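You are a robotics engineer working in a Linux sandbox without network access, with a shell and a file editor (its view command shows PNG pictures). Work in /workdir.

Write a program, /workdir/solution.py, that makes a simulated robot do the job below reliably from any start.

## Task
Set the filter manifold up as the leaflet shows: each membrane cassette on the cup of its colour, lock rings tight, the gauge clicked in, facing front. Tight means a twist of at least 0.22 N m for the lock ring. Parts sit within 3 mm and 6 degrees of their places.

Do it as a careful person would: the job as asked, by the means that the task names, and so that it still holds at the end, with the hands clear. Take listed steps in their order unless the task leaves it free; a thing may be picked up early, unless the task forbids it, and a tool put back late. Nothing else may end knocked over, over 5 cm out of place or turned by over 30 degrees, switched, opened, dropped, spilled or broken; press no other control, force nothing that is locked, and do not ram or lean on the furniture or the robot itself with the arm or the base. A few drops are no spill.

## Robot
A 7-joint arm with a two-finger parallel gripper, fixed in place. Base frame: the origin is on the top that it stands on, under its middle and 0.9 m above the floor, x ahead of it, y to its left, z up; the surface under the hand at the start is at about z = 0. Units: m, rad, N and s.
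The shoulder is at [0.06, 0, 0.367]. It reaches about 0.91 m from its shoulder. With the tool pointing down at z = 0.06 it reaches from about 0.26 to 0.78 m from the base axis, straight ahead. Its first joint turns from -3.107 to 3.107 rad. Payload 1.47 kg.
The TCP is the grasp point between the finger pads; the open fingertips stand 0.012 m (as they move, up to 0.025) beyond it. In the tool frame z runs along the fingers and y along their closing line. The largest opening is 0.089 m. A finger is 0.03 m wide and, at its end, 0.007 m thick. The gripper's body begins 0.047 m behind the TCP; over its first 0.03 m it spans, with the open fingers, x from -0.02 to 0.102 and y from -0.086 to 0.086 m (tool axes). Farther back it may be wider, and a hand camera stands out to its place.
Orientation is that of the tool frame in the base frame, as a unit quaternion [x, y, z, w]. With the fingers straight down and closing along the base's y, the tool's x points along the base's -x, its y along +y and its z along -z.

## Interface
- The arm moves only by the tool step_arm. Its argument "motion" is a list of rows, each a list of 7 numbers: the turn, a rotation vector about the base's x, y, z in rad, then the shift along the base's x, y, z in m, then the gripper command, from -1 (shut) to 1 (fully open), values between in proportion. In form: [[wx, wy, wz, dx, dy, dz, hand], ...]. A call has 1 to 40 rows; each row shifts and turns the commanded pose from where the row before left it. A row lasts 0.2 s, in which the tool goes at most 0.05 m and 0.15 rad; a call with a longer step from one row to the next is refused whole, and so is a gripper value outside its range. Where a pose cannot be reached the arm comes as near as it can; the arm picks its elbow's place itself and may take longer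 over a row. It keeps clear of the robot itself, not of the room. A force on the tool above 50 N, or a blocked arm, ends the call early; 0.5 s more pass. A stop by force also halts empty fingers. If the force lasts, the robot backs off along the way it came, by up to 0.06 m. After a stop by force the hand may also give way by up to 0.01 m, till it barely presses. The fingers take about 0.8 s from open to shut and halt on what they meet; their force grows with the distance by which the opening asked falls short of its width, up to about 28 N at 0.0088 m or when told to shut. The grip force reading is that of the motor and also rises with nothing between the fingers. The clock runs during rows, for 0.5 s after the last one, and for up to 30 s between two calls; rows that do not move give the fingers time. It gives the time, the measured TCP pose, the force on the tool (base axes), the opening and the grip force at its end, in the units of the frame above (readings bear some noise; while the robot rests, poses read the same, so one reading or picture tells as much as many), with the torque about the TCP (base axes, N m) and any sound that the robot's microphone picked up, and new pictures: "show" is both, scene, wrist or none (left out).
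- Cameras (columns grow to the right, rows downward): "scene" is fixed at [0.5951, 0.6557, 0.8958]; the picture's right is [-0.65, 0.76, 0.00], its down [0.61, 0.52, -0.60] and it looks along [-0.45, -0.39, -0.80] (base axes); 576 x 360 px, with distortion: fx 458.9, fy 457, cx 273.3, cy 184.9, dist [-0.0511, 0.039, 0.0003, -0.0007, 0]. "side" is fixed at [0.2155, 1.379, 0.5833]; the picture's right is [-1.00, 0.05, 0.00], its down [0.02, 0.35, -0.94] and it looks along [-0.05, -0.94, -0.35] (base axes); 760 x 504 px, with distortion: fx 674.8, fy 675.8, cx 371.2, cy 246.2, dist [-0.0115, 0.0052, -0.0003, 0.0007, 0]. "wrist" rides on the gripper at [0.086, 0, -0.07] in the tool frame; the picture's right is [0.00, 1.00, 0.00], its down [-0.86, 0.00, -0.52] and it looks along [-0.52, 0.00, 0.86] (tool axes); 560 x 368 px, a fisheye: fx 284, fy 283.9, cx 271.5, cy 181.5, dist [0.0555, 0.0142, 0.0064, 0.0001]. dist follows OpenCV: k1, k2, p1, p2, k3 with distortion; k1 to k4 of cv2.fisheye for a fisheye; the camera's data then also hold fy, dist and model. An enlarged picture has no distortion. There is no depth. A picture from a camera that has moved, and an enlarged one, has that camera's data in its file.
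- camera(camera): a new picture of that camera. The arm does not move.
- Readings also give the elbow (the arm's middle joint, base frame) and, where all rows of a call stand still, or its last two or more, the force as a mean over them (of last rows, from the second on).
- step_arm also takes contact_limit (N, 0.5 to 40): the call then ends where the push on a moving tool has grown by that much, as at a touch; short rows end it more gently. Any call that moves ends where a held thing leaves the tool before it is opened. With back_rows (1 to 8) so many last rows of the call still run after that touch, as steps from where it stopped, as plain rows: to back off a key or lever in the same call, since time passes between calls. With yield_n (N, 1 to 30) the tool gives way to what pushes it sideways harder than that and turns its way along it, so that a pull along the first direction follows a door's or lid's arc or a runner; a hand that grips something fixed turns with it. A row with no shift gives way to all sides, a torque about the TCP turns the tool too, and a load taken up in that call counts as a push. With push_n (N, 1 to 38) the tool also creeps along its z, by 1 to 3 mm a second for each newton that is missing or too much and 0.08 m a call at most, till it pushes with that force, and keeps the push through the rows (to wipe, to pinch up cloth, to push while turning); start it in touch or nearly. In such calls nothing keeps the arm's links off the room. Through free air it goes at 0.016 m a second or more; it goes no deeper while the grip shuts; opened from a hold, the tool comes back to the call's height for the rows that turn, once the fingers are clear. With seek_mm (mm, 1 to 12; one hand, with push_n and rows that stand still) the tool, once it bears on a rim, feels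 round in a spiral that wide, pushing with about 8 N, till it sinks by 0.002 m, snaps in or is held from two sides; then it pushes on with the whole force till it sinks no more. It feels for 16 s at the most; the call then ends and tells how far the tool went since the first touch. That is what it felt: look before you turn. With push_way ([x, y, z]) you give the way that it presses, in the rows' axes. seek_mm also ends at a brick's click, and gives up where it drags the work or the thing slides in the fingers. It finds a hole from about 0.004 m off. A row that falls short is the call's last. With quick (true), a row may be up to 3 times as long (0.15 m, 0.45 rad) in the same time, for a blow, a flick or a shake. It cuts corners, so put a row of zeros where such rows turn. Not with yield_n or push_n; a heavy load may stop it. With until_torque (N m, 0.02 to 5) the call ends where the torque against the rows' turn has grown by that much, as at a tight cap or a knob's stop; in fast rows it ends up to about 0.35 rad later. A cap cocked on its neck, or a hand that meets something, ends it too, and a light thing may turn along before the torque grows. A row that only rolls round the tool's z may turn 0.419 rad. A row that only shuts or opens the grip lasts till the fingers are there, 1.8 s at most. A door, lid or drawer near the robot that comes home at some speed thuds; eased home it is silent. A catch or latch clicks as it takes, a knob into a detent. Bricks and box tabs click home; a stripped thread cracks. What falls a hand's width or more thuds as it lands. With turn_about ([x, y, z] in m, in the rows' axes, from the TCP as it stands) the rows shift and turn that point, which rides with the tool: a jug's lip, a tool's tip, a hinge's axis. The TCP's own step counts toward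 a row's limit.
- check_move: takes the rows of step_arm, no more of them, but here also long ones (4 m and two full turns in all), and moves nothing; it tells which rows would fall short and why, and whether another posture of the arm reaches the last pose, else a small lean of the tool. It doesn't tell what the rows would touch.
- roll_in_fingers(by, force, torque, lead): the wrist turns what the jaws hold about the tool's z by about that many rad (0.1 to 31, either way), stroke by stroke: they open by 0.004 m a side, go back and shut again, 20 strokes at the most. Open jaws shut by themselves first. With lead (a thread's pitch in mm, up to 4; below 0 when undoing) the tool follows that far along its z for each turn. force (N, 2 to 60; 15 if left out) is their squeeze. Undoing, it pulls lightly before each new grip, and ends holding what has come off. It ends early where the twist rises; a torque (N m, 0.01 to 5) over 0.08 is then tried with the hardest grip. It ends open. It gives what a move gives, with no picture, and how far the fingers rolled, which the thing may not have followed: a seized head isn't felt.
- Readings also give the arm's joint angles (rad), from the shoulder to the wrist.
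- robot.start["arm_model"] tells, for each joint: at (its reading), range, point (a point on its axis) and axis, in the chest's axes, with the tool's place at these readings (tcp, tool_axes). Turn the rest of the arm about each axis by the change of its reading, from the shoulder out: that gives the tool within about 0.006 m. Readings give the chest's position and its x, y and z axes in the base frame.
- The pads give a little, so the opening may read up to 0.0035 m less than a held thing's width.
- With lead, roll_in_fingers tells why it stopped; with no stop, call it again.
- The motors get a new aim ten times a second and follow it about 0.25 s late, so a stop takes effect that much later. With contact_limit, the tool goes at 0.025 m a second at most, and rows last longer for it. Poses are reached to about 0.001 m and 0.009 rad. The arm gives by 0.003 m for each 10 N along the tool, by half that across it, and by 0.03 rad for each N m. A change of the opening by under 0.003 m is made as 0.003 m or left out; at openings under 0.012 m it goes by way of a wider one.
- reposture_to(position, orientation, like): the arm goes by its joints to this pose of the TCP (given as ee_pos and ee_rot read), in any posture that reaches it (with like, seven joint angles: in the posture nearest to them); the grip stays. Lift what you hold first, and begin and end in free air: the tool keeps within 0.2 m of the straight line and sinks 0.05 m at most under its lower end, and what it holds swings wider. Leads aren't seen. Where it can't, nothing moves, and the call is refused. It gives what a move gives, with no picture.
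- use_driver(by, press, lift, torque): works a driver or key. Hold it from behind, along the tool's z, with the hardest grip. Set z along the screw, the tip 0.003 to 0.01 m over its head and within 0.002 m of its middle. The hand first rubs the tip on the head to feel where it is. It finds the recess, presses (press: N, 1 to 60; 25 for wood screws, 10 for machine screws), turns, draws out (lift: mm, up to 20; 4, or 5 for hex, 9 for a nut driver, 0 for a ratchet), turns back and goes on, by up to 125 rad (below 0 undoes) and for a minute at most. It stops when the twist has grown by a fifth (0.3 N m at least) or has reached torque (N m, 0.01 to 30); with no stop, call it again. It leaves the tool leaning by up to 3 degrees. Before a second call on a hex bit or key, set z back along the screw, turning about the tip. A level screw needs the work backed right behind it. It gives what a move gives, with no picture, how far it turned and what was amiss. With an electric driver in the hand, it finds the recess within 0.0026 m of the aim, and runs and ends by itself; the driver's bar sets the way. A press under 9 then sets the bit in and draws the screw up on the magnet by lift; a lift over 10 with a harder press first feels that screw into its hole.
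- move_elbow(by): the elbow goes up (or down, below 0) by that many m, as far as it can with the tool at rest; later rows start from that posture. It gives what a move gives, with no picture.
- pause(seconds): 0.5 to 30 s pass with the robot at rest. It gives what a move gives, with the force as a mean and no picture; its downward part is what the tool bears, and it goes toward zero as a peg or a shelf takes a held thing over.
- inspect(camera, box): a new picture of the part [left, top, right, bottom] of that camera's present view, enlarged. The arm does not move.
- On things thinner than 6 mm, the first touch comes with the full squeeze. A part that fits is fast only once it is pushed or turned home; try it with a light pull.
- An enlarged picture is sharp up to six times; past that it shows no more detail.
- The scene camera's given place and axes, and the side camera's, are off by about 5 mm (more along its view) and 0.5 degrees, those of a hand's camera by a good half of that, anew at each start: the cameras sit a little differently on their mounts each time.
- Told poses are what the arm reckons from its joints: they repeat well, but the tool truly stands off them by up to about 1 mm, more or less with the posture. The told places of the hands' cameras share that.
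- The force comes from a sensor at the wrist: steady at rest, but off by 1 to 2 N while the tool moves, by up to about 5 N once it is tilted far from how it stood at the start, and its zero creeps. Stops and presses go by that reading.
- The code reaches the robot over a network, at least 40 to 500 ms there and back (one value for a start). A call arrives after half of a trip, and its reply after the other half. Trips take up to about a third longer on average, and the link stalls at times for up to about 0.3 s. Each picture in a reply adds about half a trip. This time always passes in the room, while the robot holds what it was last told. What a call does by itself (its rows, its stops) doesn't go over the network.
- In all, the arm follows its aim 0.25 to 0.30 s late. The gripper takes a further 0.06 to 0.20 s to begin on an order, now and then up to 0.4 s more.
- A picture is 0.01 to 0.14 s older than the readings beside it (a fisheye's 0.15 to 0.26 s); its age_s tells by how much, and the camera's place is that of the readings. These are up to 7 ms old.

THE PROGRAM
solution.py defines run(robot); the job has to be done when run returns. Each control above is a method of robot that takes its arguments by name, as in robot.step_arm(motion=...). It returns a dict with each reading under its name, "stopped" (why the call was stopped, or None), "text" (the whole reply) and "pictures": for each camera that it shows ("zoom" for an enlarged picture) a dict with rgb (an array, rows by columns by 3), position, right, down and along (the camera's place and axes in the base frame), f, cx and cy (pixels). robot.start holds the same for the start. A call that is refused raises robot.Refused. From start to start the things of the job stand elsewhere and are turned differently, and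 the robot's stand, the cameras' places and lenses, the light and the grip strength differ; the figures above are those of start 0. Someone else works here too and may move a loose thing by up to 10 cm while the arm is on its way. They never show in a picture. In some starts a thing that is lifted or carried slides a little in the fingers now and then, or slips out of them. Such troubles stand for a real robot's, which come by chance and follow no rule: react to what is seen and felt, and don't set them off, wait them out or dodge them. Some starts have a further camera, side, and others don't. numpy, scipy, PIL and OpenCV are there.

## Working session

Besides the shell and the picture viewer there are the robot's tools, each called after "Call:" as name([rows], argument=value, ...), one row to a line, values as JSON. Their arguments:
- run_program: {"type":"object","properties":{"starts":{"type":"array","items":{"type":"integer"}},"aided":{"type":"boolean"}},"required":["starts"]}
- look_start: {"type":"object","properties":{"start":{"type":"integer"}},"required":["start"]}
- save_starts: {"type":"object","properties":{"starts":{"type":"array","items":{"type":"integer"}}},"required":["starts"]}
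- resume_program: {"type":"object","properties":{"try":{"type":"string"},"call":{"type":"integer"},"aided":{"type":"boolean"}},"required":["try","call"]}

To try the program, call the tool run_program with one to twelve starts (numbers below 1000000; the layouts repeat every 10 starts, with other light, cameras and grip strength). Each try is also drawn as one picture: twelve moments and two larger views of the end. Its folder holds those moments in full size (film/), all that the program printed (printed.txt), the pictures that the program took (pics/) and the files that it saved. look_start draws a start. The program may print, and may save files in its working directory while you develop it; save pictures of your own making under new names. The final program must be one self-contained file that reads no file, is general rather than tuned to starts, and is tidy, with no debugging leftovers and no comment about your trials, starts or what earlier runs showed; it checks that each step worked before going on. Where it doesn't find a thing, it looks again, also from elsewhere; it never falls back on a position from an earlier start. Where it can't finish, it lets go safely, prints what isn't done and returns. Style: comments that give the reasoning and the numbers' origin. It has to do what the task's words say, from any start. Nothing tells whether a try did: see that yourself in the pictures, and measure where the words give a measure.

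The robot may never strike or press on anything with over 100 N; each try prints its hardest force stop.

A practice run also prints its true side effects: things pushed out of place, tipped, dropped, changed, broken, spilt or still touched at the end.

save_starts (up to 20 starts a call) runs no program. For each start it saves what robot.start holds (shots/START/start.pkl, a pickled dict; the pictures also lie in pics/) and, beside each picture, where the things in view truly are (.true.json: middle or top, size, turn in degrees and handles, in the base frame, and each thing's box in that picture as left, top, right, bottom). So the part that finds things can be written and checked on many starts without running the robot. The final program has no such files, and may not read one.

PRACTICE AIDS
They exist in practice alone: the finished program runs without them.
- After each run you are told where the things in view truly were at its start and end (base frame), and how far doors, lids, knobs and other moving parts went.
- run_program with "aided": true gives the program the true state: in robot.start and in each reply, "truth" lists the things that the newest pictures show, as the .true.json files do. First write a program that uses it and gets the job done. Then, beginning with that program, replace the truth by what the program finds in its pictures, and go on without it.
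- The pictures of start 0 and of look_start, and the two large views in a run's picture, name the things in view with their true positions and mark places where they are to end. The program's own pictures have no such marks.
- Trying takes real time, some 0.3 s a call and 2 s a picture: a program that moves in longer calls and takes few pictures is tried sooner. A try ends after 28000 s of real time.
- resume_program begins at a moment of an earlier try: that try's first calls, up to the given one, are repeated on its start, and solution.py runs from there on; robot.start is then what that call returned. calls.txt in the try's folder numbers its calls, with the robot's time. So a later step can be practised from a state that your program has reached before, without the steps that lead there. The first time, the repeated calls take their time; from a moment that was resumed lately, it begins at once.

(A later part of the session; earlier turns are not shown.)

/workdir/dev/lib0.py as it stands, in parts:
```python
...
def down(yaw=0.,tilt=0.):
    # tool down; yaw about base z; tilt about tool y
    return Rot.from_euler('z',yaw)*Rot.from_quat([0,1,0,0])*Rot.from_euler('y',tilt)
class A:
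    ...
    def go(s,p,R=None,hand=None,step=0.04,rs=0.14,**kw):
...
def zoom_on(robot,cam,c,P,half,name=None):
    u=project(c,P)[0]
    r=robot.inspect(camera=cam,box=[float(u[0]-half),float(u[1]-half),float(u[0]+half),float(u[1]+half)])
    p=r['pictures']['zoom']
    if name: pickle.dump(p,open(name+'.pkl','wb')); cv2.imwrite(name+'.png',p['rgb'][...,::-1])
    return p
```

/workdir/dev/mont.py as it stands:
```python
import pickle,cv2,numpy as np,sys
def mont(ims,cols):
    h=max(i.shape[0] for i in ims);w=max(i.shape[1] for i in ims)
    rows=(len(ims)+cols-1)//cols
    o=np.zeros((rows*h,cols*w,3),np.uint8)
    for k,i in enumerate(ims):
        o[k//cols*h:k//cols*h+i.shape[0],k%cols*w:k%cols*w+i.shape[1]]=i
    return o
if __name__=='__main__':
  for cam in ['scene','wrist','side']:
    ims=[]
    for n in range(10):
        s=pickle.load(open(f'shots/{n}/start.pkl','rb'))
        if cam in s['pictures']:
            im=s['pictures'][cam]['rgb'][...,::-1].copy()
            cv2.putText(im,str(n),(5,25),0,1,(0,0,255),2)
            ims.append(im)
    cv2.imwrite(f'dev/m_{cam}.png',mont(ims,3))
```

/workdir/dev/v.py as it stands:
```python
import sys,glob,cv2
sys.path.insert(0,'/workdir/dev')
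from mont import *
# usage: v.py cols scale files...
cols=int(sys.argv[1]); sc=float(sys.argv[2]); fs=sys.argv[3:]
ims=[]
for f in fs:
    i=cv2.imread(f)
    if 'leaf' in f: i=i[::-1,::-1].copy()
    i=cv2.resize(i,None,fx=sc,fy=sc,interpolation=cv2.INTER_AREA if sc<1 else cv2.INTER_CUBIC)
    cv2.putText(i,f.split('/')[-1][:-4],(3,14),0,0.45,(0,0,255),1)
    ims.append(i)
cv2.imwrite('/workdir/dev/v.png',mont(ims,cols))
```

View /workdir/dev/v1.png

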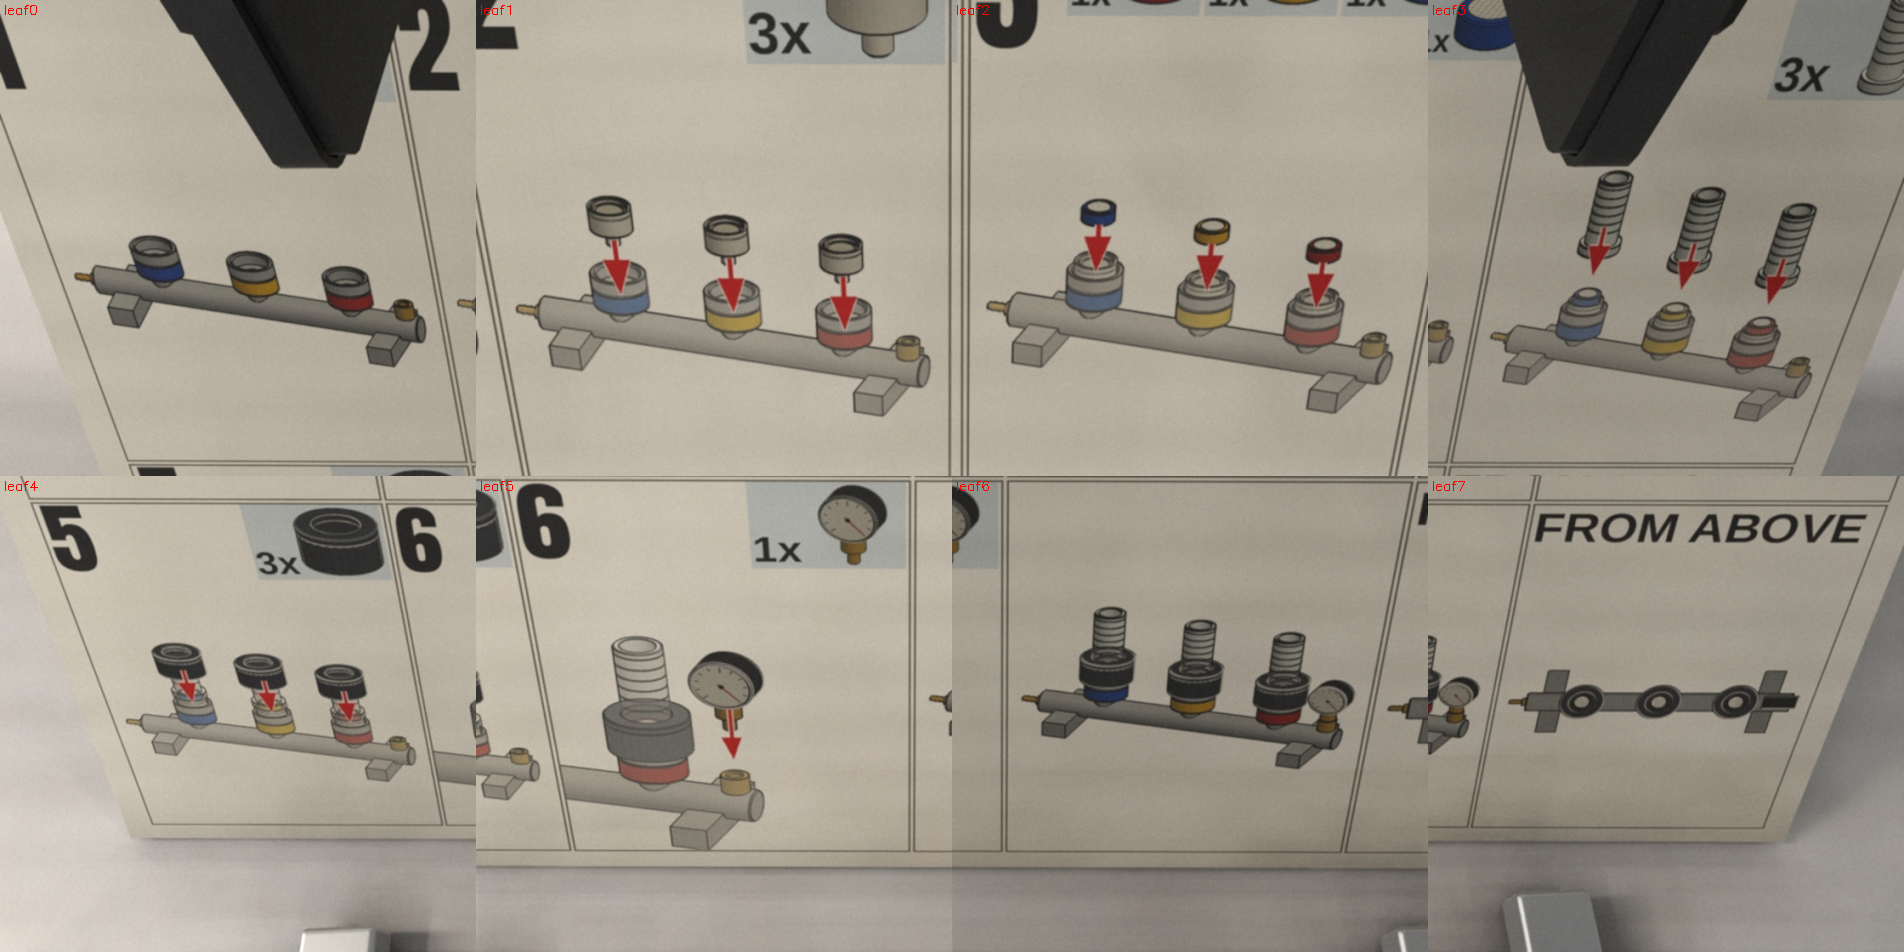

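View /workdir/dev/v2.png

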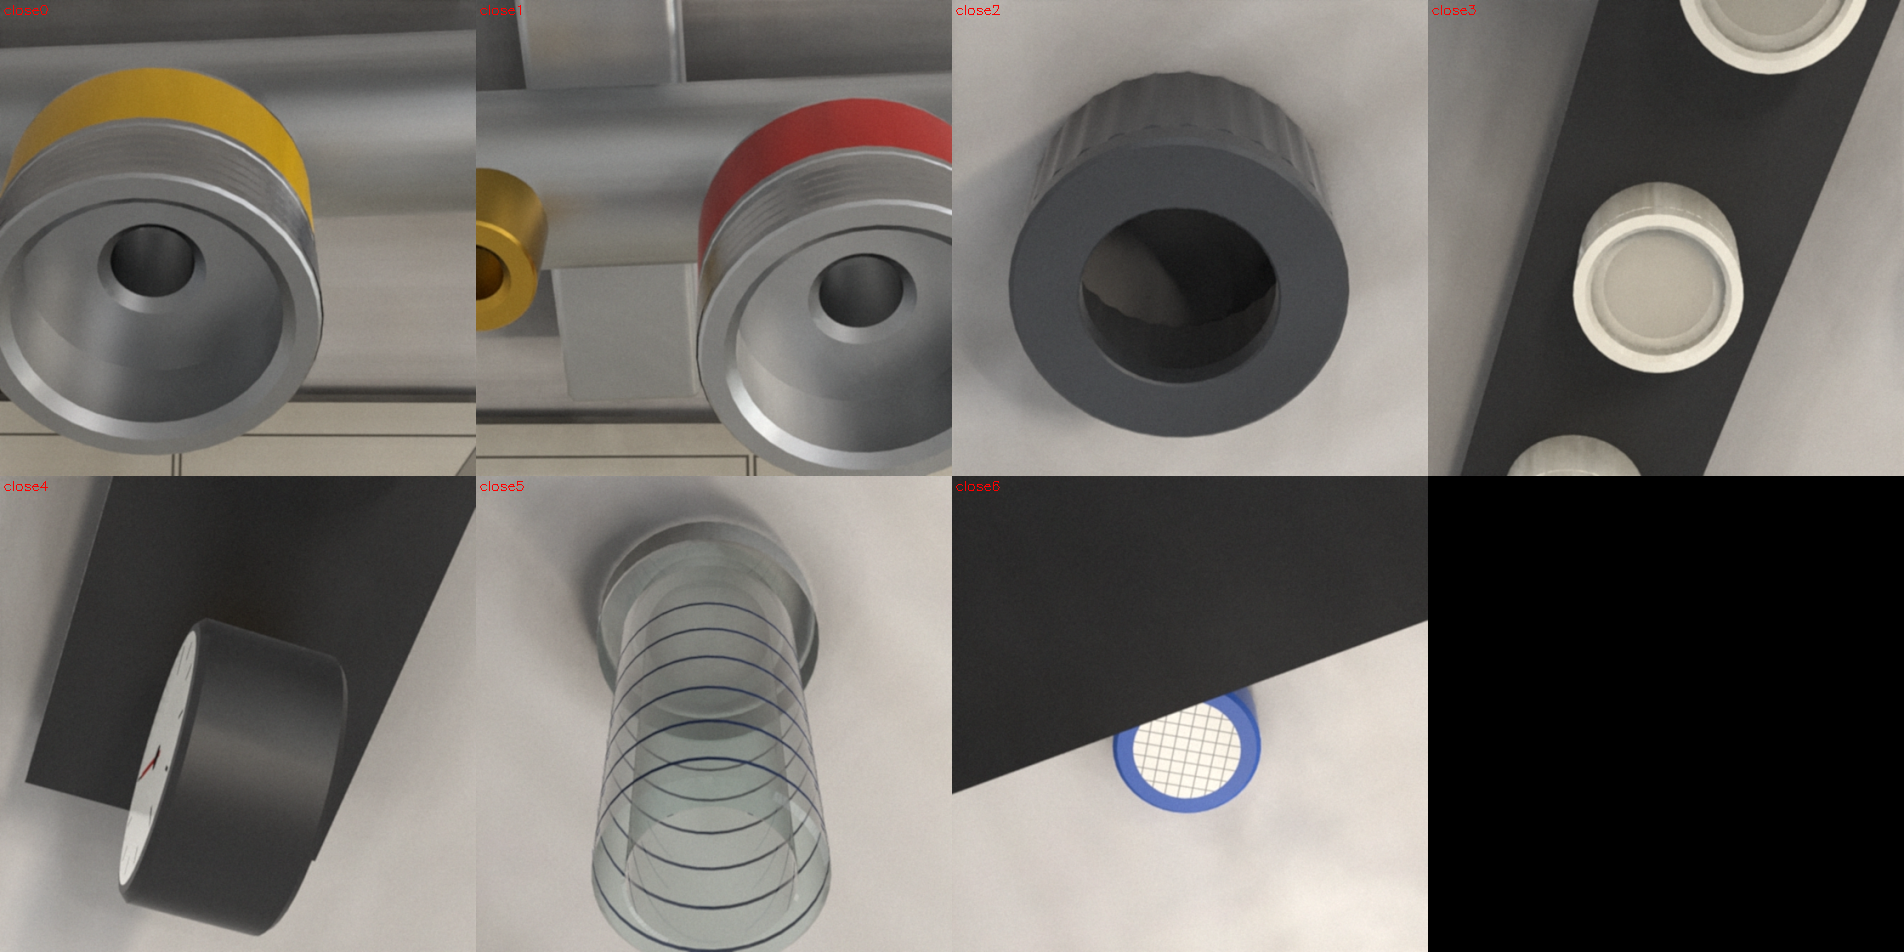

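View /workdir/dev/v.png

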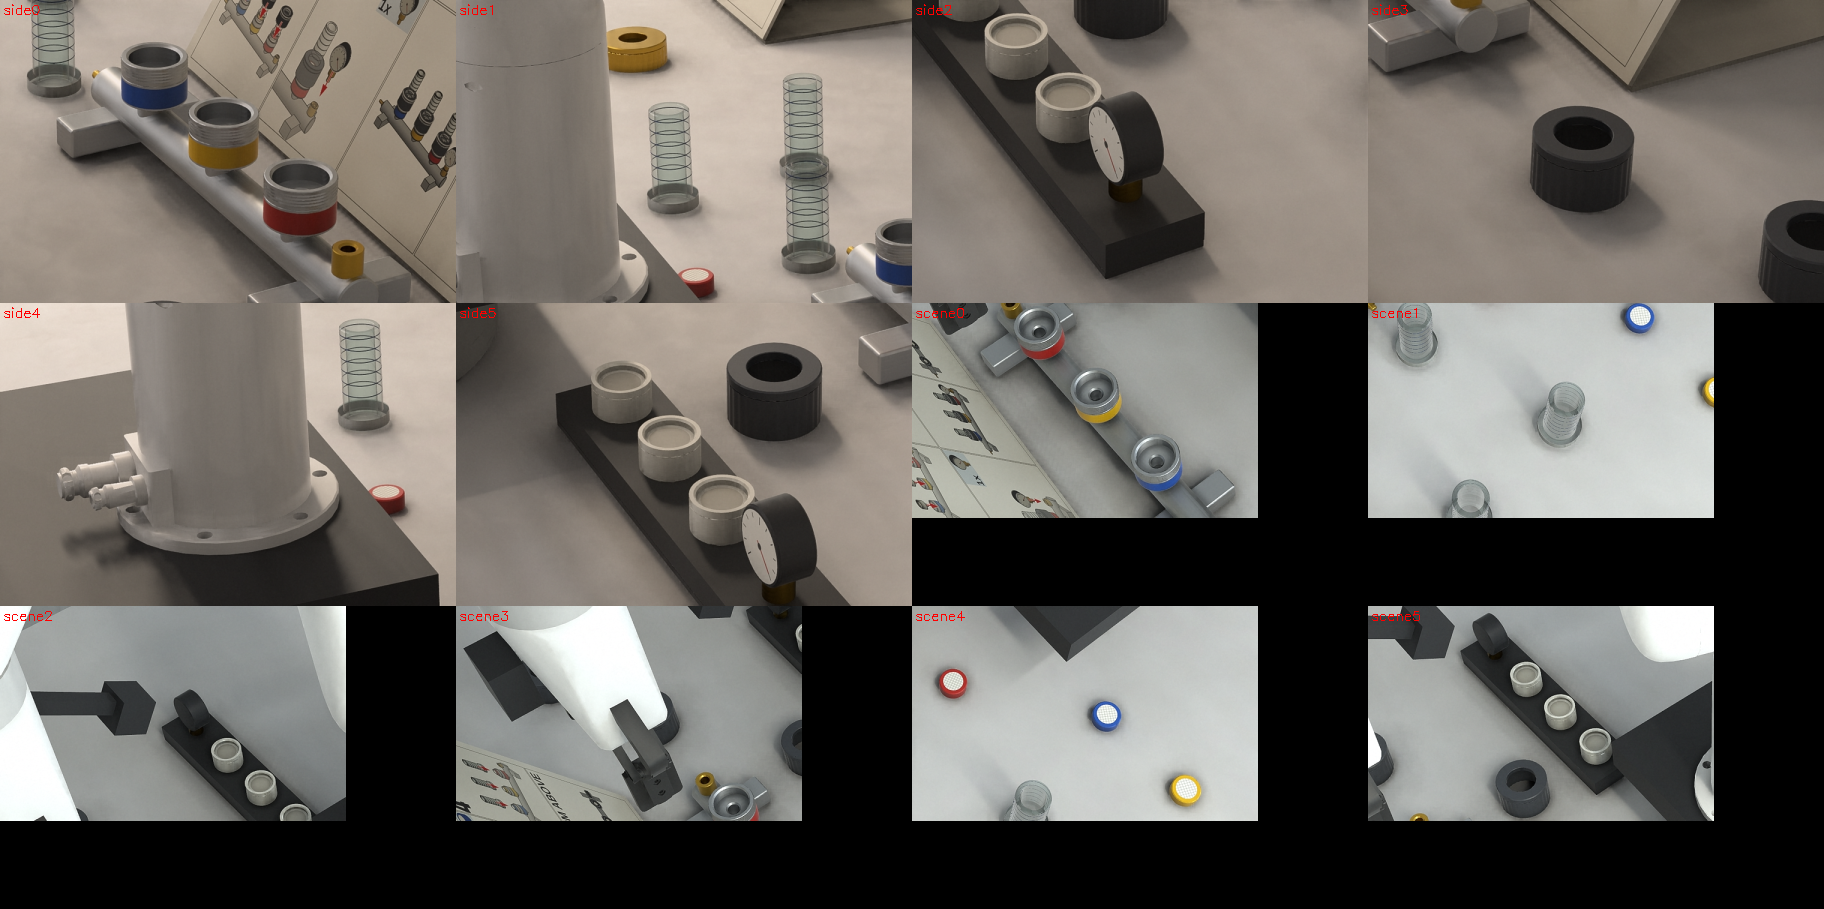

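```bash
cd /workdir; python3 - <<'E'
import json,glob,pickle,numpy as np
for n in range(20):
    s=pickle.load(open(f'shots/{n}/start.pkl','rb'))
    m=s['arm_model']
    th={}
    for f in glob.glob(f'shots/{n}/pics/*.true.json'):
        for t in json.load(open(f))['things']:
            th[(t['name'],tuple(t['centre']))]=t
    man=[t for t in th.values() if t['name']=='filter manifold'][0]
    ds=[np.hypot(t['centre'][0]-m['point'][0][0],t['centre'][1]-m['point'][0][1]) for t in th.values() if any(w in t['name'] for w in('ring','cass','gauge','support','funnel'))]
    print(n,m['point'][0],m['axis'][0],s['chest axes'][0],man['centre'],man['yaw'],np.round([min(ds),max(ds)],3),{c:(p['rgb'].shape[:2],p['f'],np.round(p['position'],2).tolist()) for c,p in s['pictures'].items() if c!='wrist'}, s['pictures']['wrist']['f'], s['pictures']['wrist']['cx'],s['pictures']['wrist']['rgb'].shape)
E
head -c 2500 runs/003_start7/printed.txt
```

```text
0 [0.06, 0.0, 0.0] [0.0, 0.0, 1.0] [1.0, 0.0, 0.0] [0.26, 0.082, 0.038] -92.0 [0.163 0.497] {'scene': ((360, 576), 458.9, [0.6, 0.66, 0.9]), 'side': ((504, 760), 674.8, [0.22, 1.38, 0.58])} 284.0 271.5 (368, 560, 3)
1 [0.06, 0.0, 0.0] [0.0, 0.0, 1.0] [1.0, 0.0004, 0.0] [0.291, 0.098, 0.038] -115.0 [0.154 0.577] {'scene': ((360, 576), 401.0, [0.06, 0.7, 0.87]), 'side': ((504, 760), 674.8, [0.51, -0.73, 1.13])} 284.0 271.5 (368, 560, 3)
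2 [0.06, 0.0, 0.0] [0.0, 0.0, 1.0] [1.0, 0.0, 0.0] [0.472, -0.157, 0.038] -24.0 [0.144 0.822] {'scene': ((360, 576), 472.0, [0.86, -1.16, 0.86]), 'side': ((504, 760), 540.6, [-0.12, 0.42, 0.63])} 284.0 271.5 (368, 560, 3)
3 [0.06, 0.0, 0.0] [0.0, 0.0, 1.0] [1.0, 0.0004, 0.0] [0.309, 0.091, 0.038] -85.0 [0.217 0.497] {'scene': ((360, 576), 427.6, [0.45, 0.79, 0.68]), 'side': ((504, 760), 490.4, [0.06, -0.7, 0.68])} 284.0 271.5 (368, 560, 3)
4 [0.06, 0.0, 0.0] [0.0, 0.0, 1.0] [1.0, 0.0004, 0.0] [0.286, 0.244, 0.038] -88.0 [0.124 0.691] {'scene': ((360, 576), 472.0, [-0.04, 1.26, 0.98]), 'side': ((504, 760), 596.2, [0.5, 0.76, 0.91])} 284.0 271.5 (368, 560, 3)
5 [0.06, 0.0, 0.0] [0.0, 0.0, 1.0] [1.0, 0.0, 0.0] [0.313, 0.26, 0.038] -87.0 [0.135 0.714] {'scene': ((360, 576), 384.4, [-0.09, 0.79, 0.88]), 'side': ((504, 760), 674.8, [-0.37, 1.26, 1.39])} 284.0 271.5 (368, 560, 3)
6 [0.06, 0.0, 0.0] [0.0, 0.0, 1.0] [1.0, 0.0004, 0.0] [0.232, 0.087, 0.038] -97.0 [0.169 0.528] {'scene': ((360, 576), 472.0, [0.73, -0.58, 1.16]), 'side': ((504, 760), 435.1, [0.12, -0.58, 0.84])} 284.0 271.5 (368, 560, 3)
7 [0.06, 0.0, 0.0] [0.0, 0.0, 1.0] [1.0, 0.0004, 0.0] [0.312, -0.05, 0.038] -87.0 [0.195 0.548] {'scene': ((360, 576), 472.0, [0.49, 0.45, 0.93]), 'side': ((504, 760), 674.8, [-0.24, -1.15, 0.68])} 284.0 271.5 (368, 560, 3)
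8 [0.06, 0.0, 0.0] [0.0, 0.0, 1.0] [1.0, 0.0004, 0.0] [0.224, -0.21, 0.038] -109.0 [0.125 0.723] {'scene': ((360, 576), 391.7, [-0.12, -0.87, 0.8]), 'side': ((504, 760), 573.8, [0.33, 0.5, 0.8])} 284.0 271.5 (368, 560, 3)
9 [0.06, 0.0, 0.0] [0.0, 0.0, 1.0] [1.0, 0.0004, 0.0] [0.216, 0.286, 0.038] -109.0 [0.11  0.676] {'scene': ((360, 576), 472.0, [-0.15, 1.17, 0.93]), 'side': ((504, 760), 674.8, [0.61, 1.11, 1.02])} 284.0 271.5 (368, 560, 3)
10 [0.06, 0.0, 0.0] [0.0, 0.0, 1.0] [1.0, 0.0004, 0.0] [0.26, 0.082, 0.038] -92.0 [0.163 0.497] {'scene': ((360, 576), 472.0, [0.67, 0.93, 1.12]), 'side': ((504, 760), 674.8, [-0.56, -0.46, 1.12])} 284.0 271.5 (368, 560, 3)
11 [0.06, 0.0, 0.0] [0.0, 0.0, 1.0] [1.0, 0.0004, 0.0] [0.291, 0.098, 0.038] -115.0 [0.154 0.577] {'scene': ((360, 576), 393.9, [0.26, 0.91, 0.64]), 'side': ((504, 760), 674.8, [-0.81, -0.92, 1.0])} 284.0 271.5 (368, 560, 3)
12 [0.06, 0.0, 0.0] [0.0, 0.0, 1.0] [1.0, 0.0, 0.0] [0.472, -0.157, 0.038] -24.0 [0.144 0.822] {'scene': ((360, 576), 356.3, [0.7, -0.87, 0.72]), 'side': ((504, 760), 466.1, [1.03, -0.19, 0.91])} 284.0 271.5 (368, 560, 3)
13 [0.06, 0.0, 0.0] [0.0, 0.0, 1.0] [1.0, 0.0004, 0.0] [0.309, 0.091, 0.038] -85.0 [0.217 0.497] {'scene': ((360, 576), 329.0, [0.13, -0.56, 0.86]), 'side': ((504, 760), 674.8, [0.6, 0.56, 0.86])} 284.0 271.5 (368, 560, 3)
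14 [0.06, 0.0, 0.0] [0.0, 0.0, 1.0] [1.0, 0.0004, 0.0] [0.286, 0.244, 0.038] -88.0 [0.124 0.691] {'scene': ((360, 576), 429.3, [0.21, 1.08, 0.64]), 'side': ((504, 760), 674.8, [-0.33, 1.66, 1.01])} 284.0 271.5 (368, 560, 3)
15 [0.06, 0.0, 0.0] [0.0, 0.0, 1.0] [1.0, 0.0004, 0.0] [0.313, 0.261, 0.038] -87.0 [0.135 0.714] {'scene': ((360, 576), 379.9, [0.15, 0.96, 0.78]), 'side': ((504, 760), 674.8, [-0.42, 1.46, 1.16])} 284.0 271.5 (368, 560, 3)
16 [0.06, 0.0, 0.0] [0.0, 0.0, 1.0] [1.0, 0.0004, 0.0] [0.232, 0.087, 0.038] -97.0 [0.169 0.528] {'scene': ((360, 576), 472.0, [-0.04, -0.99, 0.85]), 'side': ((504, 760), 674.8, [-0.88, 0.84, 1.25])} 284.0 271.5 (368, 560, 3)
17 [0.06, 0.0, 0.0] [0.0, 0.0, 1.0] [1.0, 0.0004, 0.0] [0.312, -0.05, 0.038] -87.0 [0.195 0.548] {'scene': ((360, 576), 347.2, [0.4, -0.85, 0.66]), 'side': ((504, 760), 674.8, [-0.31, -0.93, 1.0])} 284.0 271.5 (368, 560, 3)
18 [0.06, 0.0, 0.0] [0.0, 0.0, 1.0] [1.0, 0.0, 0.0] [0.224, -0.21, 0.038] -109.0 [0.125 0.723] {'scene': ((360, 576), 409.4, [-0.25, -0.83, 0.75]), 'side': ((504, 760), 571.9, [0.46, 0.51, 0.75])} 284.0 271.5 (368, 560, 3)
19 [0.06, 0.0, 0.0] [0.0, 0.0, 1.0] [1.0, 0.0004, 0.0] [0.216, 0.286, 0.038] -109.0 [0.11  0.676] {'scene': ((360, 576), 414.7, [0.1, 1.0, 0.66]), 'side': ((504, 760), 674.8, [-0.02, 1.63, 1.04])} 284.0 271.5 (368, 560, 3)
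[{'name': 'filter manifold', 'centre': [0.312, -0.05, 0.038], 'size': [0.33, 0.096, 0.075], 'yaw': -87.0, 'tilt': 0, 'foot_top_z': [0.0, 0.075]}, {'name': 'filter support', 'centre': [0.123, -0.185, 0.023], 'size': [0.032, 0.032, 0.034], 'yaw': -88.0, 'tilt': 0, 'foot_top_z': [0.006, 0.04]}, {'name': 'blue membrane cassette', 'centre': [0.121, 0.26, 0.006], 'size': [0.025, 0.025, 0.011], 'yaw': -122.0, 'tilt': 0, 'foot_top_z': [0.0, 0.011]}, {'name': 'filter funnel', 'centre': [0.292, 0.157, 0.038], 'size': [0.037, 0.037, 0.075], 'yaw': -104.0, 'tilt': 0, 'foot_top_z': [0.0, 0.075]}, {'name': 'filter support', 'centre': [0.126, -0.245, 0.023], 'size': [0.032, 0.032, 0.034], 'yaw': -88.0, 'tilt': 0, 'foot_top_z': [0.006, 0.04]}, {'name': 'yellow membrane cassette', 'centre': [0.115, 0.352, 0.006], 'size': [0.025, 0.025, 0.011], 'yaw': -114.0, 'tilt': 0, 'foot_top_z': [0.0, 0.011]}, {'name': 'filter funnel', 'centre': [0.241, 0.289, 0.038], 'size': [0.037, 0.037, 0.075], 'yaw': -73.0, 'tilt': 0, 'foot_top_z': [0.0, 0.075]}, {'name': 'filter support', 'centre': [0.128, -0.305, 0.023], 'size': [0.032, 0.032, 0.034], 'yaw': -88.0, 'tilt': 0, 'foot_top_z': [0.006, 0.04]}, {'name': 'red membrane cassette', 'centre': [0.207, 0.152, 0.006], 'size': [0.025, 0.025, 0.011], 'yaw': -63.0, 'tilt': 0, 'foot_top_z': [0.0, 0.011]}, {'name': 'filter funnel', 'centre': [0.349, 0.302, 0.038], 'size': [0.037, 0.037, 0.075], 'yaw': -54.0, 'tilt': 0, 'foot_top_z': [0.0, 0.075]}, {'name': 'lock ring', 'centre': [0.207, -0.198, 0.016], 'size': [0.052, 0.052, 0.031], 'yaw': -88.0, 'tilt': 0, 'foot_top_z': [0.0, 0.031]}, {'name': 'lock ring', 'centre': [0.315, -0.332, 0.016], 'size': [0.052, 0.052, 0.031], 'yaw': -122.0, 'tilt': 0, 'foot_top_z': [0.0, 0.031]}, {'name': 'lock ring', 'centre': [0.372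, -0.451, 0.016], 'size': [0.052, 0.052, 0.031], 'yaw': -84.0, 'tilt': 0, 'foot_top_z': [0.0, 0.031]}, {'name': 'vacuum gauge', 'centre': [0.131, -0.365, 0.04], 'size': [0.04, 0.02, 0.063], 'yaw': -88.0, 'tilt': 0, 'foot_top_z': [0.008, 0.071]}, {'name': 'filter manifold leaflet', 'centre': [0.481, -0.061, 0.133], 'size': [0.42, 0.193, 0.265], 'yaw': -90.0, 'tilt': 0, 'foot_top_z': [0.0, 0.265]}]
time_s: 1.1
ee_pos: [0.3996, -0.0603, 0.33]
ee_rot: [0.0, 1.0, -0.001, 0.001]
wrist_force: [0.0, 0.0, 0.6]
ft_torque: [0.0, -0.01, -0.01]
grip_width: 0.0888
finger_force: 0.0
joint angles: [-1.918, 1.075, 2.128, 2.37, -0.845, 1.555, -2.552]
elbow: [0.0191, -0.245, 0.5311]
joints allow a turn about
```

Call:
look_start(start=2)

```text
time_s: 0.0
ee_pos: [0.4698, 0.0897, 0.3494]
ee_rot: [0.001, 1.0, 0.0, 0.0]
wrist_force: [0.0, 0.0, 0.0]
ft_torque: [0.0, 0.0, 0.0]
grip_width: 0.0888
finger_force: 0.1
joint angles: [1.627, -0.611, -1.171, 2.135, -0.578, 1.319, -2.447]
elbow: [0.117, -0.1481, 0.619]
chest position: [0.0, -0.0001, 0.367]
chest axes: [[1.0, 0.0, 0.0], [0.0, 1.0, 0.0], [0.0, 0.0, 1.0]]
pictures: runs/004_start2/pics/000_scene.png, runs/004_start2/pics/000_wrist.png, runs/004_start2/pics/000_side.png
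```

```bash
cd /workdir; python3 dev/v.py 2 1.25 runs/004_start2/pics/000_scene.png runs/004_start2/pics/000_side.png; cp dev/v.png dev/v1.png; python3 dev/v.py 3 0.8 shots/{1,3,4,5,6,8,9,12,19}/pics/000_side.png
```

```text
(no output)
```

View /workdir/dev/v1.png

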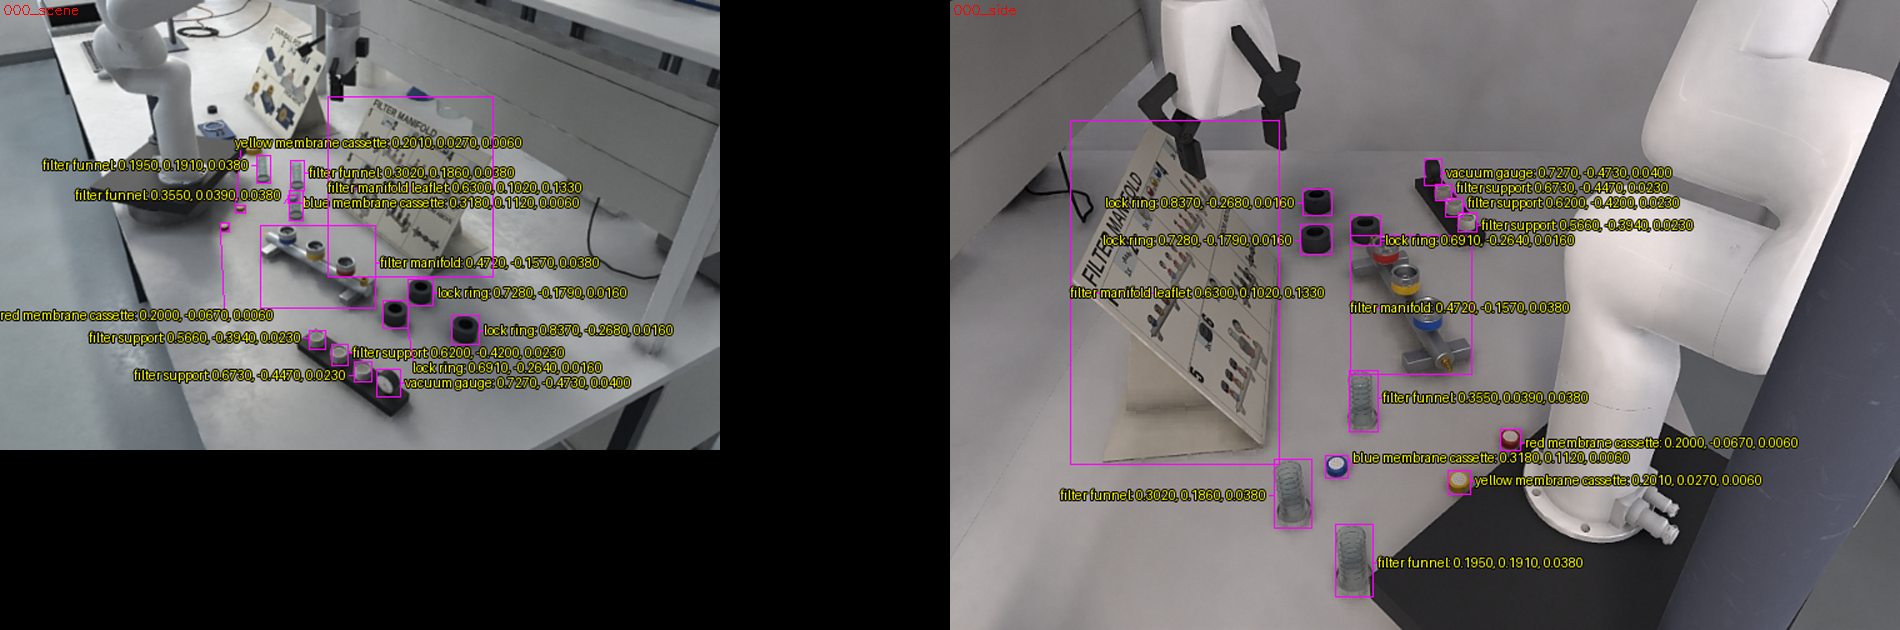

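View /workdir/dev/v.png

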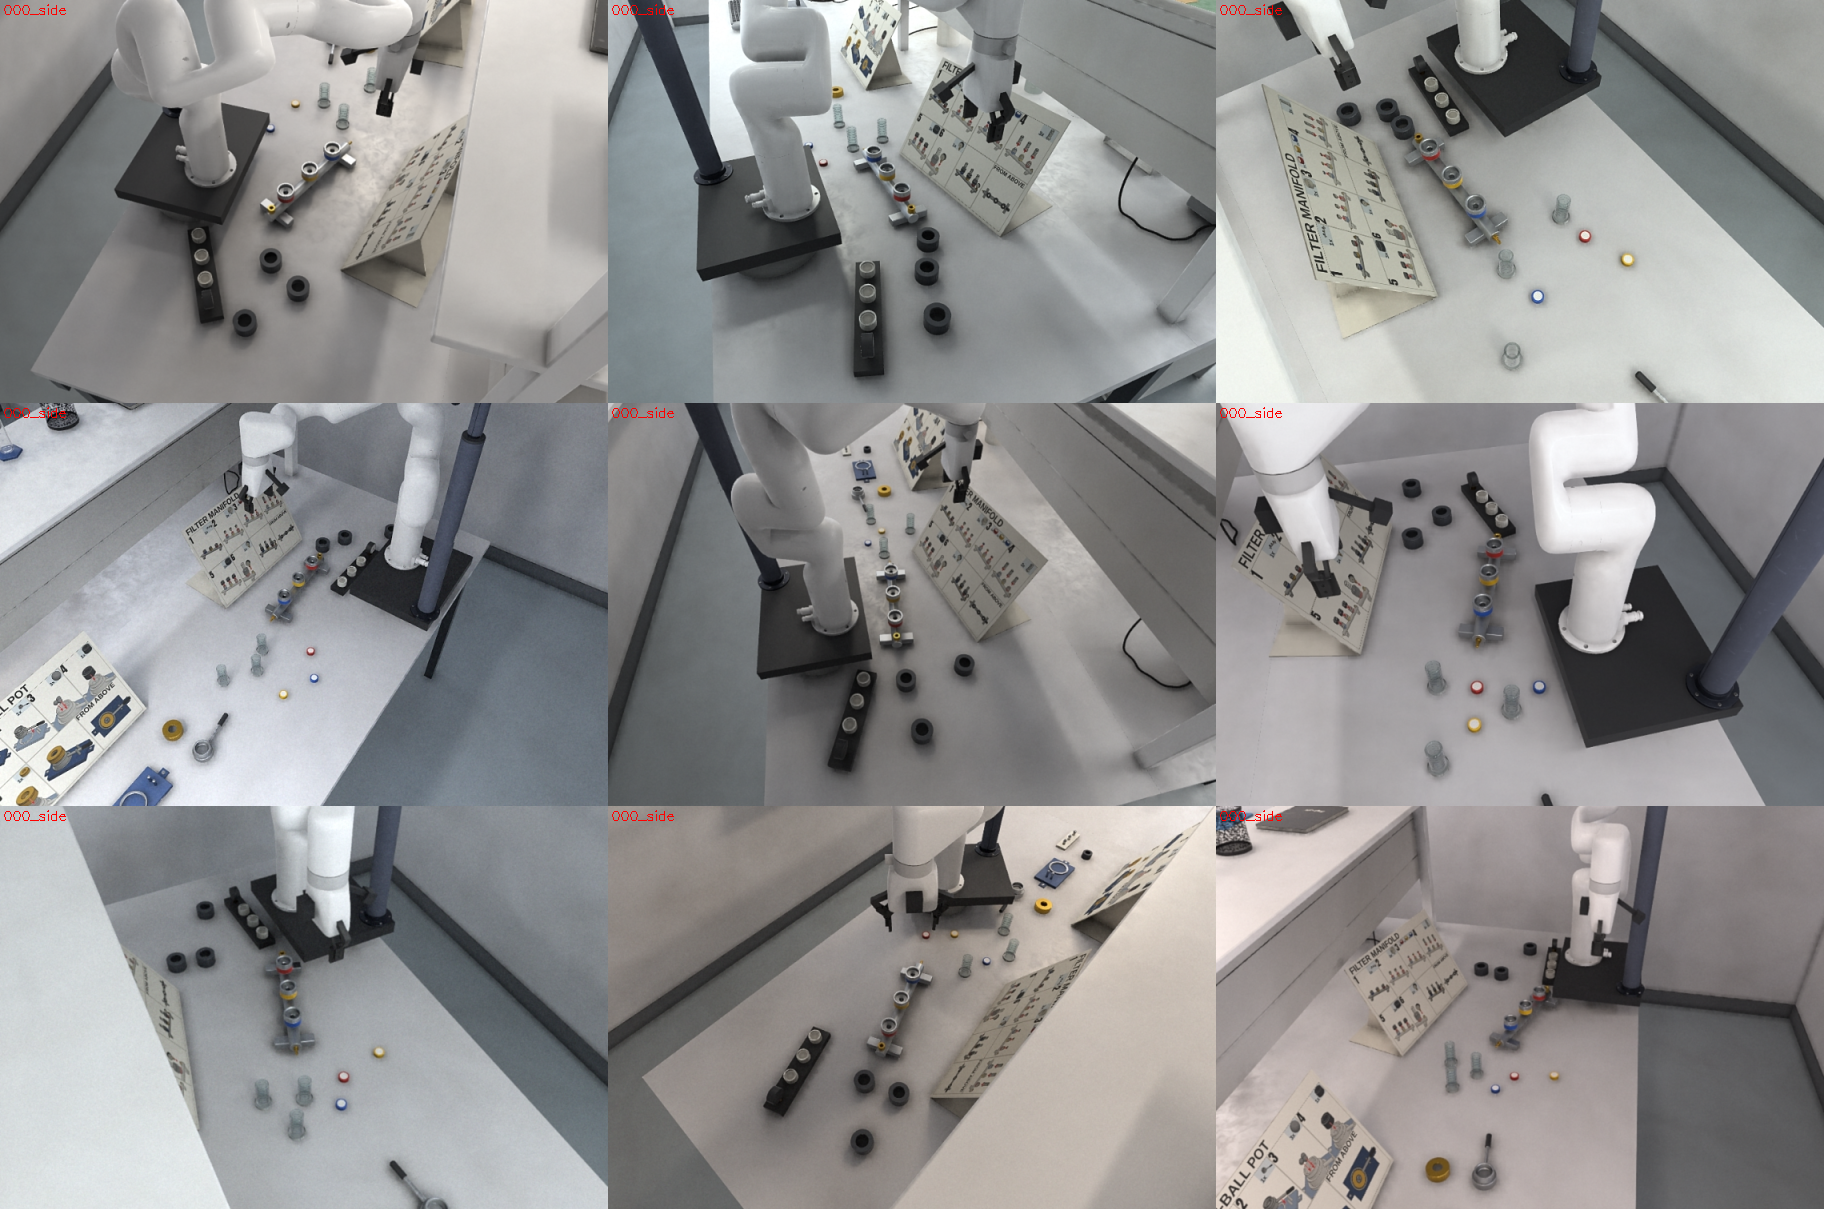

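```bash
cd /workdir
cat dev/lib0.py > solution.py; cat >> solution.py <<'E'
def run(robot):
    a=A(robot)
    c=robot.start['pictures']['side']
    P=[0.2,0.55,0.45]
    def shot(n):
        zoom_on(robot,'side',c,np.array(P)+[0,0,0.06],110,n)
        print(n,a.last['ee_pos'],a.last['ee_rot'],a.last['grip_width'])
    a.go(P,down(0)); shot('g0')
    a.go(P,down(np.pi/2)); shot('g1')
    for k,w in enumerate((0.06,0.032,0.02)):
        a.go(P,hand=w/0.089*2-1); shot(f'g{k+2}')
    a.go([0.3,0.3,0.3],down(0),hand=-0.1)
    zoom_on(robot,'side',c,[0.02,0,0.2],150,'g5')
    zoom_on(robot,'scene',robot.start['pictures']['scene'],[0.02,0,0.1],110,'g6')
    def chk(p,R):
        p0=np.array(a.last['ee_pos']);R0=Rot.from_quat(a.last['ee_rot'])
        w=(R*R0.inv()).as_rotvec()
        rows=[[*w,p[0]-p0[0],p[1]-p0[1],0,-0.1],[0,0,0,0,0,p[2]-p0[2],-0.1]]
        r=robot.check_move(motion=[list(map(float,x)) for x in rows])
        return r
    a.go([0.4,0.0,0.3],down(0))
    print(a.last['text'])
    print(chk([0.169,0.018,0.055],down(0)))
    for x in(0.25,0.22,0.19,0.169):
      for yaw in (0,np.pi):
        for t in (0,0.3,0.6):
            R=Rot.from_euler('y',t)*down(yaw)
            print(x,round(yaw,1),t,chk([x,0.018,0.055],R)['text'])
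E
```

```text
(no output)
```

Call:
run_program(starts=[0], aided=true)

```text
start 0: the program crashed; ended at 3 s after 2 calls; force stops 0; side effects: none; picture: runs/005_start0/film.png
truly, at the start (base frame, m): filter manifold middle [0.26, 0.082, 0.038], turned -92.0 degrees; filter support middle [0.133, -0.146, 0.023], turned -107.0 degrees; blue membrane cassette middle [0.114, 0.269, 0.006], turned -69.0 degrees; filter funnel middle [0.233, 0.321, 0.038], turned -81.0 degrees; filter support middle [0.115, -0.203, 0.023], turned -107.0 degrees; yellow membrane cassette middle [0.088, 0.449, 0.006], turned -60.0 degrees; filter funnel middle [0.295, 0.318, 0.038], turned -108.0 degrees; filter support middle [0.098, -0.26, 0.023], turned -107.0 degrees; red membrane cassette middle [0.163, 0.292, 0.006], turned -80.0 degrees; filter funnel middle [0.164, 0.486, 0.038], turned -94.0 degrees; lock ring middle [0.226, -0.141, 0.016], turned -69.0 degrees; lock ring middle [0.326, -0.18, 0.016], turned -124.0 degrees; lock ring middle [0.233, -0.27, 0.016], turned -58.0 degrees; vacuum gauge middle [0.08, -0.318, 0.04], turned -107.0 degrees; ball pot middle [0.207, 0.632, 0.018], turned -82.0 degrees; lock nut middle [0.31, 0.68, 0.011], turned -90.0 degrees
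truly, at the end (base frame, m): filter manifold middle [0.26, 0.082, 0.038], turned -92.0 degrees; filter support middle [0.133, -0.146, 0.023], turned -107.0 degrees; blue membrane cassette middle [0.114, 0.269, 0.006], turned -69.0 degrees; filter funnel middle [0.233, 0.321, 0.038], turned -81.0 degrees; filter support middle [0.115, -0.203, 0.023], turned -107.0 degrees; yellow membrane cassette middle [0.088, 0.449, 0.006], turned -60.0 degrees; filter funnel middle [0.295, 0.318, 0.038], turned -108.0 degrees; filter support middle [0.098, -0.26, 0.023], turned -107.0 degrees; red membrane cassette middle [0.163, 0.292, 0.006], turned -80.0 degrees; filter funnel middle [0.164, 0.486, 0.038], turned -94.0 degrees; lock ring middle [0.226, -0.141, 0.016], turned -69.0 degrees; lock ring middle [0.326, -0.18, 0.016], turned -124.0 degrees; lock ring middle [0.233, -0.27, 0.016], turned -58.0 degrees; vacuum gauge middle [0.08, -0.318, 0.04], turned -107.0 degrees
Traceback (most recent call last):
  File "solution.py", line 47, in run
    a.go(P,down(0)); shot('g0')
                     ~~~~^^^^^^
  File "solution.py", line 45, in shot
    zoom_on(robot,'side',c,np.array(P)+[0,0,0.06],110,n)
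    ~~~~~~~^^^^^^^^^^^^^^^^^^^^^^^^^^^^^^^^^^^^^^^^^^^^^
  File "solution.py", line 36, in zoom_on
    r=robot.inspect(camera=cam,box=[float(u[0]-half),float(u[1]-half),float(u[0]+half),float(u[1]+half)])
Refused: -48.92219279767923 is not a number from 0 to 504
```

```bash
cd /workdir; python3 - <<'E'
s=open('dev/lib0.py').read()
s=s.replace("    r=robot.inspect(camera=cam,box=[float(u[0]-half),float(u[1]-half),float(u[0]+half),float(u[1]+half)])",
"    H,W=c['rgb'].shape[:2]; u=np.clip(u,half,[W-half,H-half])\n    r=robot.inspect(camera=cam,box=[float(u[0]-half),float(u[1]-half),float(u[0]+half),float(u[1]+half)])")
open('dev/lib0.py','w').write(s)
t=open('solution.py').read(); t=t[t.index('def run'):].replace('P=[0.2,0.55,0.45]','P=[0.15,0.6,0.33]').replace("+[0,0,0.06],110","+[0,0,0.08],120")
open('solution.py','w').write(s+t)
E
```

```text
(no output)
```

Call:
run_program(starts=[0], aided=true)

```text
start 0: the program ran to its end; ended at 26 s after 39 calls; force stops 0; side effects: none; picture: runs/006_start0/film.png
truly, at the start (base frame, m): filter manifold middle [0.26, 0.082, 0.038], turned -92.0 degrees; filter support middle [0.133, -0.146, 0.023], turned -107.0 degrees; blue membrane cassette middle [0.114, 0.269, 0.006], turned -69.0 degrees; filter funnel middle [0.233, 0.321, 0.038], turned -81.0 degrees; filter support middle [0.115, -0.203, 0.023], turned -107.0 degrees; yellow membrane cassette middle [0.088, 0.449, 0.006], turned -60.0 degrees; filter funnel middle [0.295, 0.318, 0.038], turned -108.0 degrees; filter support middle [0.098, -0.26, 0.023], turned -107.0 degrees; red membrane cassette middle [0.163, 0.292, 0.006], turned -80.0 degrees; filter funnel middle [0.164, 0.486, 0.038], turned -94.0 degrees; lock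 ring middle [0.226, -0.141, 0.016], turned -69.0 degrees; lock ring middle [0.326, -0.18, 0.016], turned -124.0 degrees; lock ring middle [0.233, -0.27, 0.016], turned -58.0 degrees; vacuum gauge middle [0.08, -0.318, 0.04], turned -107.0 degrees; ball pot middle [0.207, 0.632, 0.018], turned -82.0 degrees; lock nut middle [0.31, 0.68, 0.011], turned -90.0 degrees
truly, at the end (base frame, m): filter manifold middle [0.26, 0.082, 0.038], turned -92.0 degrees; filter support middle [0.133, -0.146, 0.023], turned -107.0 degrees; blue membrane cassette middle [0.114, 0.269, 0.006], turned -69.0 degrees; filter funnel middle [0.233, 0.321, 0.038], turned -81.0 degrees; filter support middle [0.115, -0.203, 0.023], turned -107.0 degrees; yellow membrane cassette middle [0.088, 0.449, 0.006], turned -60.0 degrees; filter funnel middle [0.295, 0.318, 0.038], turned -108.0 degrees; filter support middle [0.098, -0.26, 0.023], turned -107.0 degrees; red membrane cassette middle [0.163, 0.292, 0.006], turned -80.0 degrees; filter funnel middle [0.164, 0.486, 0.038], turned -94.0 degrees; lock ring middle [0.226, -0.141, 0.016], turned -69.0 degrees; lock ring middle [0.326, -0.18, 0.016], turned -124.0 degrees; lock ring middle [0.233, -0.27, 0.016], turned -58.0 degrees; vacuum gauge middle [0.08, -0.318, 0.04], turned -107.0 degrees; filter manifold leaflet middle [0.506, 0.166, 0.133], turned -108.0 degrees
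l turned by [0.0, 0.262, 0.0] rad about the base axes)
0.22 0 0.3 every row is in reach
0.22 0 0.6 every row is in reach
0.22 3.1 0 would fall short: row 1, 2 (row 1: joint 2, 7 at its end (1 is at the shoulder); short by 0.109 m and 1.902 rad; another posture of the arm reaches the last pose)
0.22 3.1 0.3 every row is in reach
0.22 3.1 0.6 every row is in reach
0.19 0 0 would fall short: row 1, 2 (row 1: the arm would meet the robot's body; short by 0.052 m and 0.0 rad; no clear posture reaches the last pose from here; it does with the tool turned by [0.0, 0.524, 0.0] rad about the base axes)
0.19 0 0.3 would fall short: row 1, 2 (row 1: the arm would meet the robot's body; short by 0.011 m and 0.017 rad; no clear posture reaches the last pose from here; it does with the tool turned by [0.0, 0.262, 0.0] rad about the base axes)
0.19 0 0.6 every row is in reach
0.19 3.1 0 would fall short: row 1, 2 (row 1: joint 2, 7 at its end (1 is at the shoulder); short by 0.126 m and 1.885 rad; no clear posture reaches the last pose from here; it does with the tool turned by [-0.192, 0.192, 0.0] rad about the base axes)
0.19 3.1 0.3 every row is in reach
0.19 3.1 0.6 every row is in reach
0.169 0 0 would fall short: row 1, 2 (row 1: the arm would meet the robot's body; short by 0.07 m and 0.0 rad; no clear posture reaches the last pose from here)
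0.169 0 0.3 would fall short: row 1, 2 (row 1: the arm would meet the robot's body; short by 0.041 m and 0.052 rad; no clear posture reaches the last pose from here; it does with the tool turned by [-0.349, 0.367, 0.105] rad about the base axes)
0.169 0 0.6 would fall short: row 2 (row 2: the arm would meet the robot's body; short by 0.232 m and 0.0 rad; no clear posture reaches the last pose from here; it does with the tool turned by [-0.157, 0.192, 0.105] rad about the base axes)
0.169 3.1 0 would fall short: row 1, 2 (row 1: joint 2, 7 at its end (1 is at the shoulder); short by 0.138 m and 1.868 rad; no clear posture reaches the last pose from here; it does with the tool turned by [-0.367, 0.367, 0.0] rad about the base axes)
0.169 3.1 0.3 would fall short: row 2 (row 2: the arm would meet the robot's body; short by 0.009 m and 0.0 rad; no clear posture reaches the last pose from here; it does with the tool turned by [-0.244, 0.0, 0.07] rad about the base axes)
0.169 3.1 0.6 would fall short: row 2 (row 2: the arm would meet the robot's body; short by 0.105 m and 0.0 rad; another posture of the arm reaches the last pose)
```

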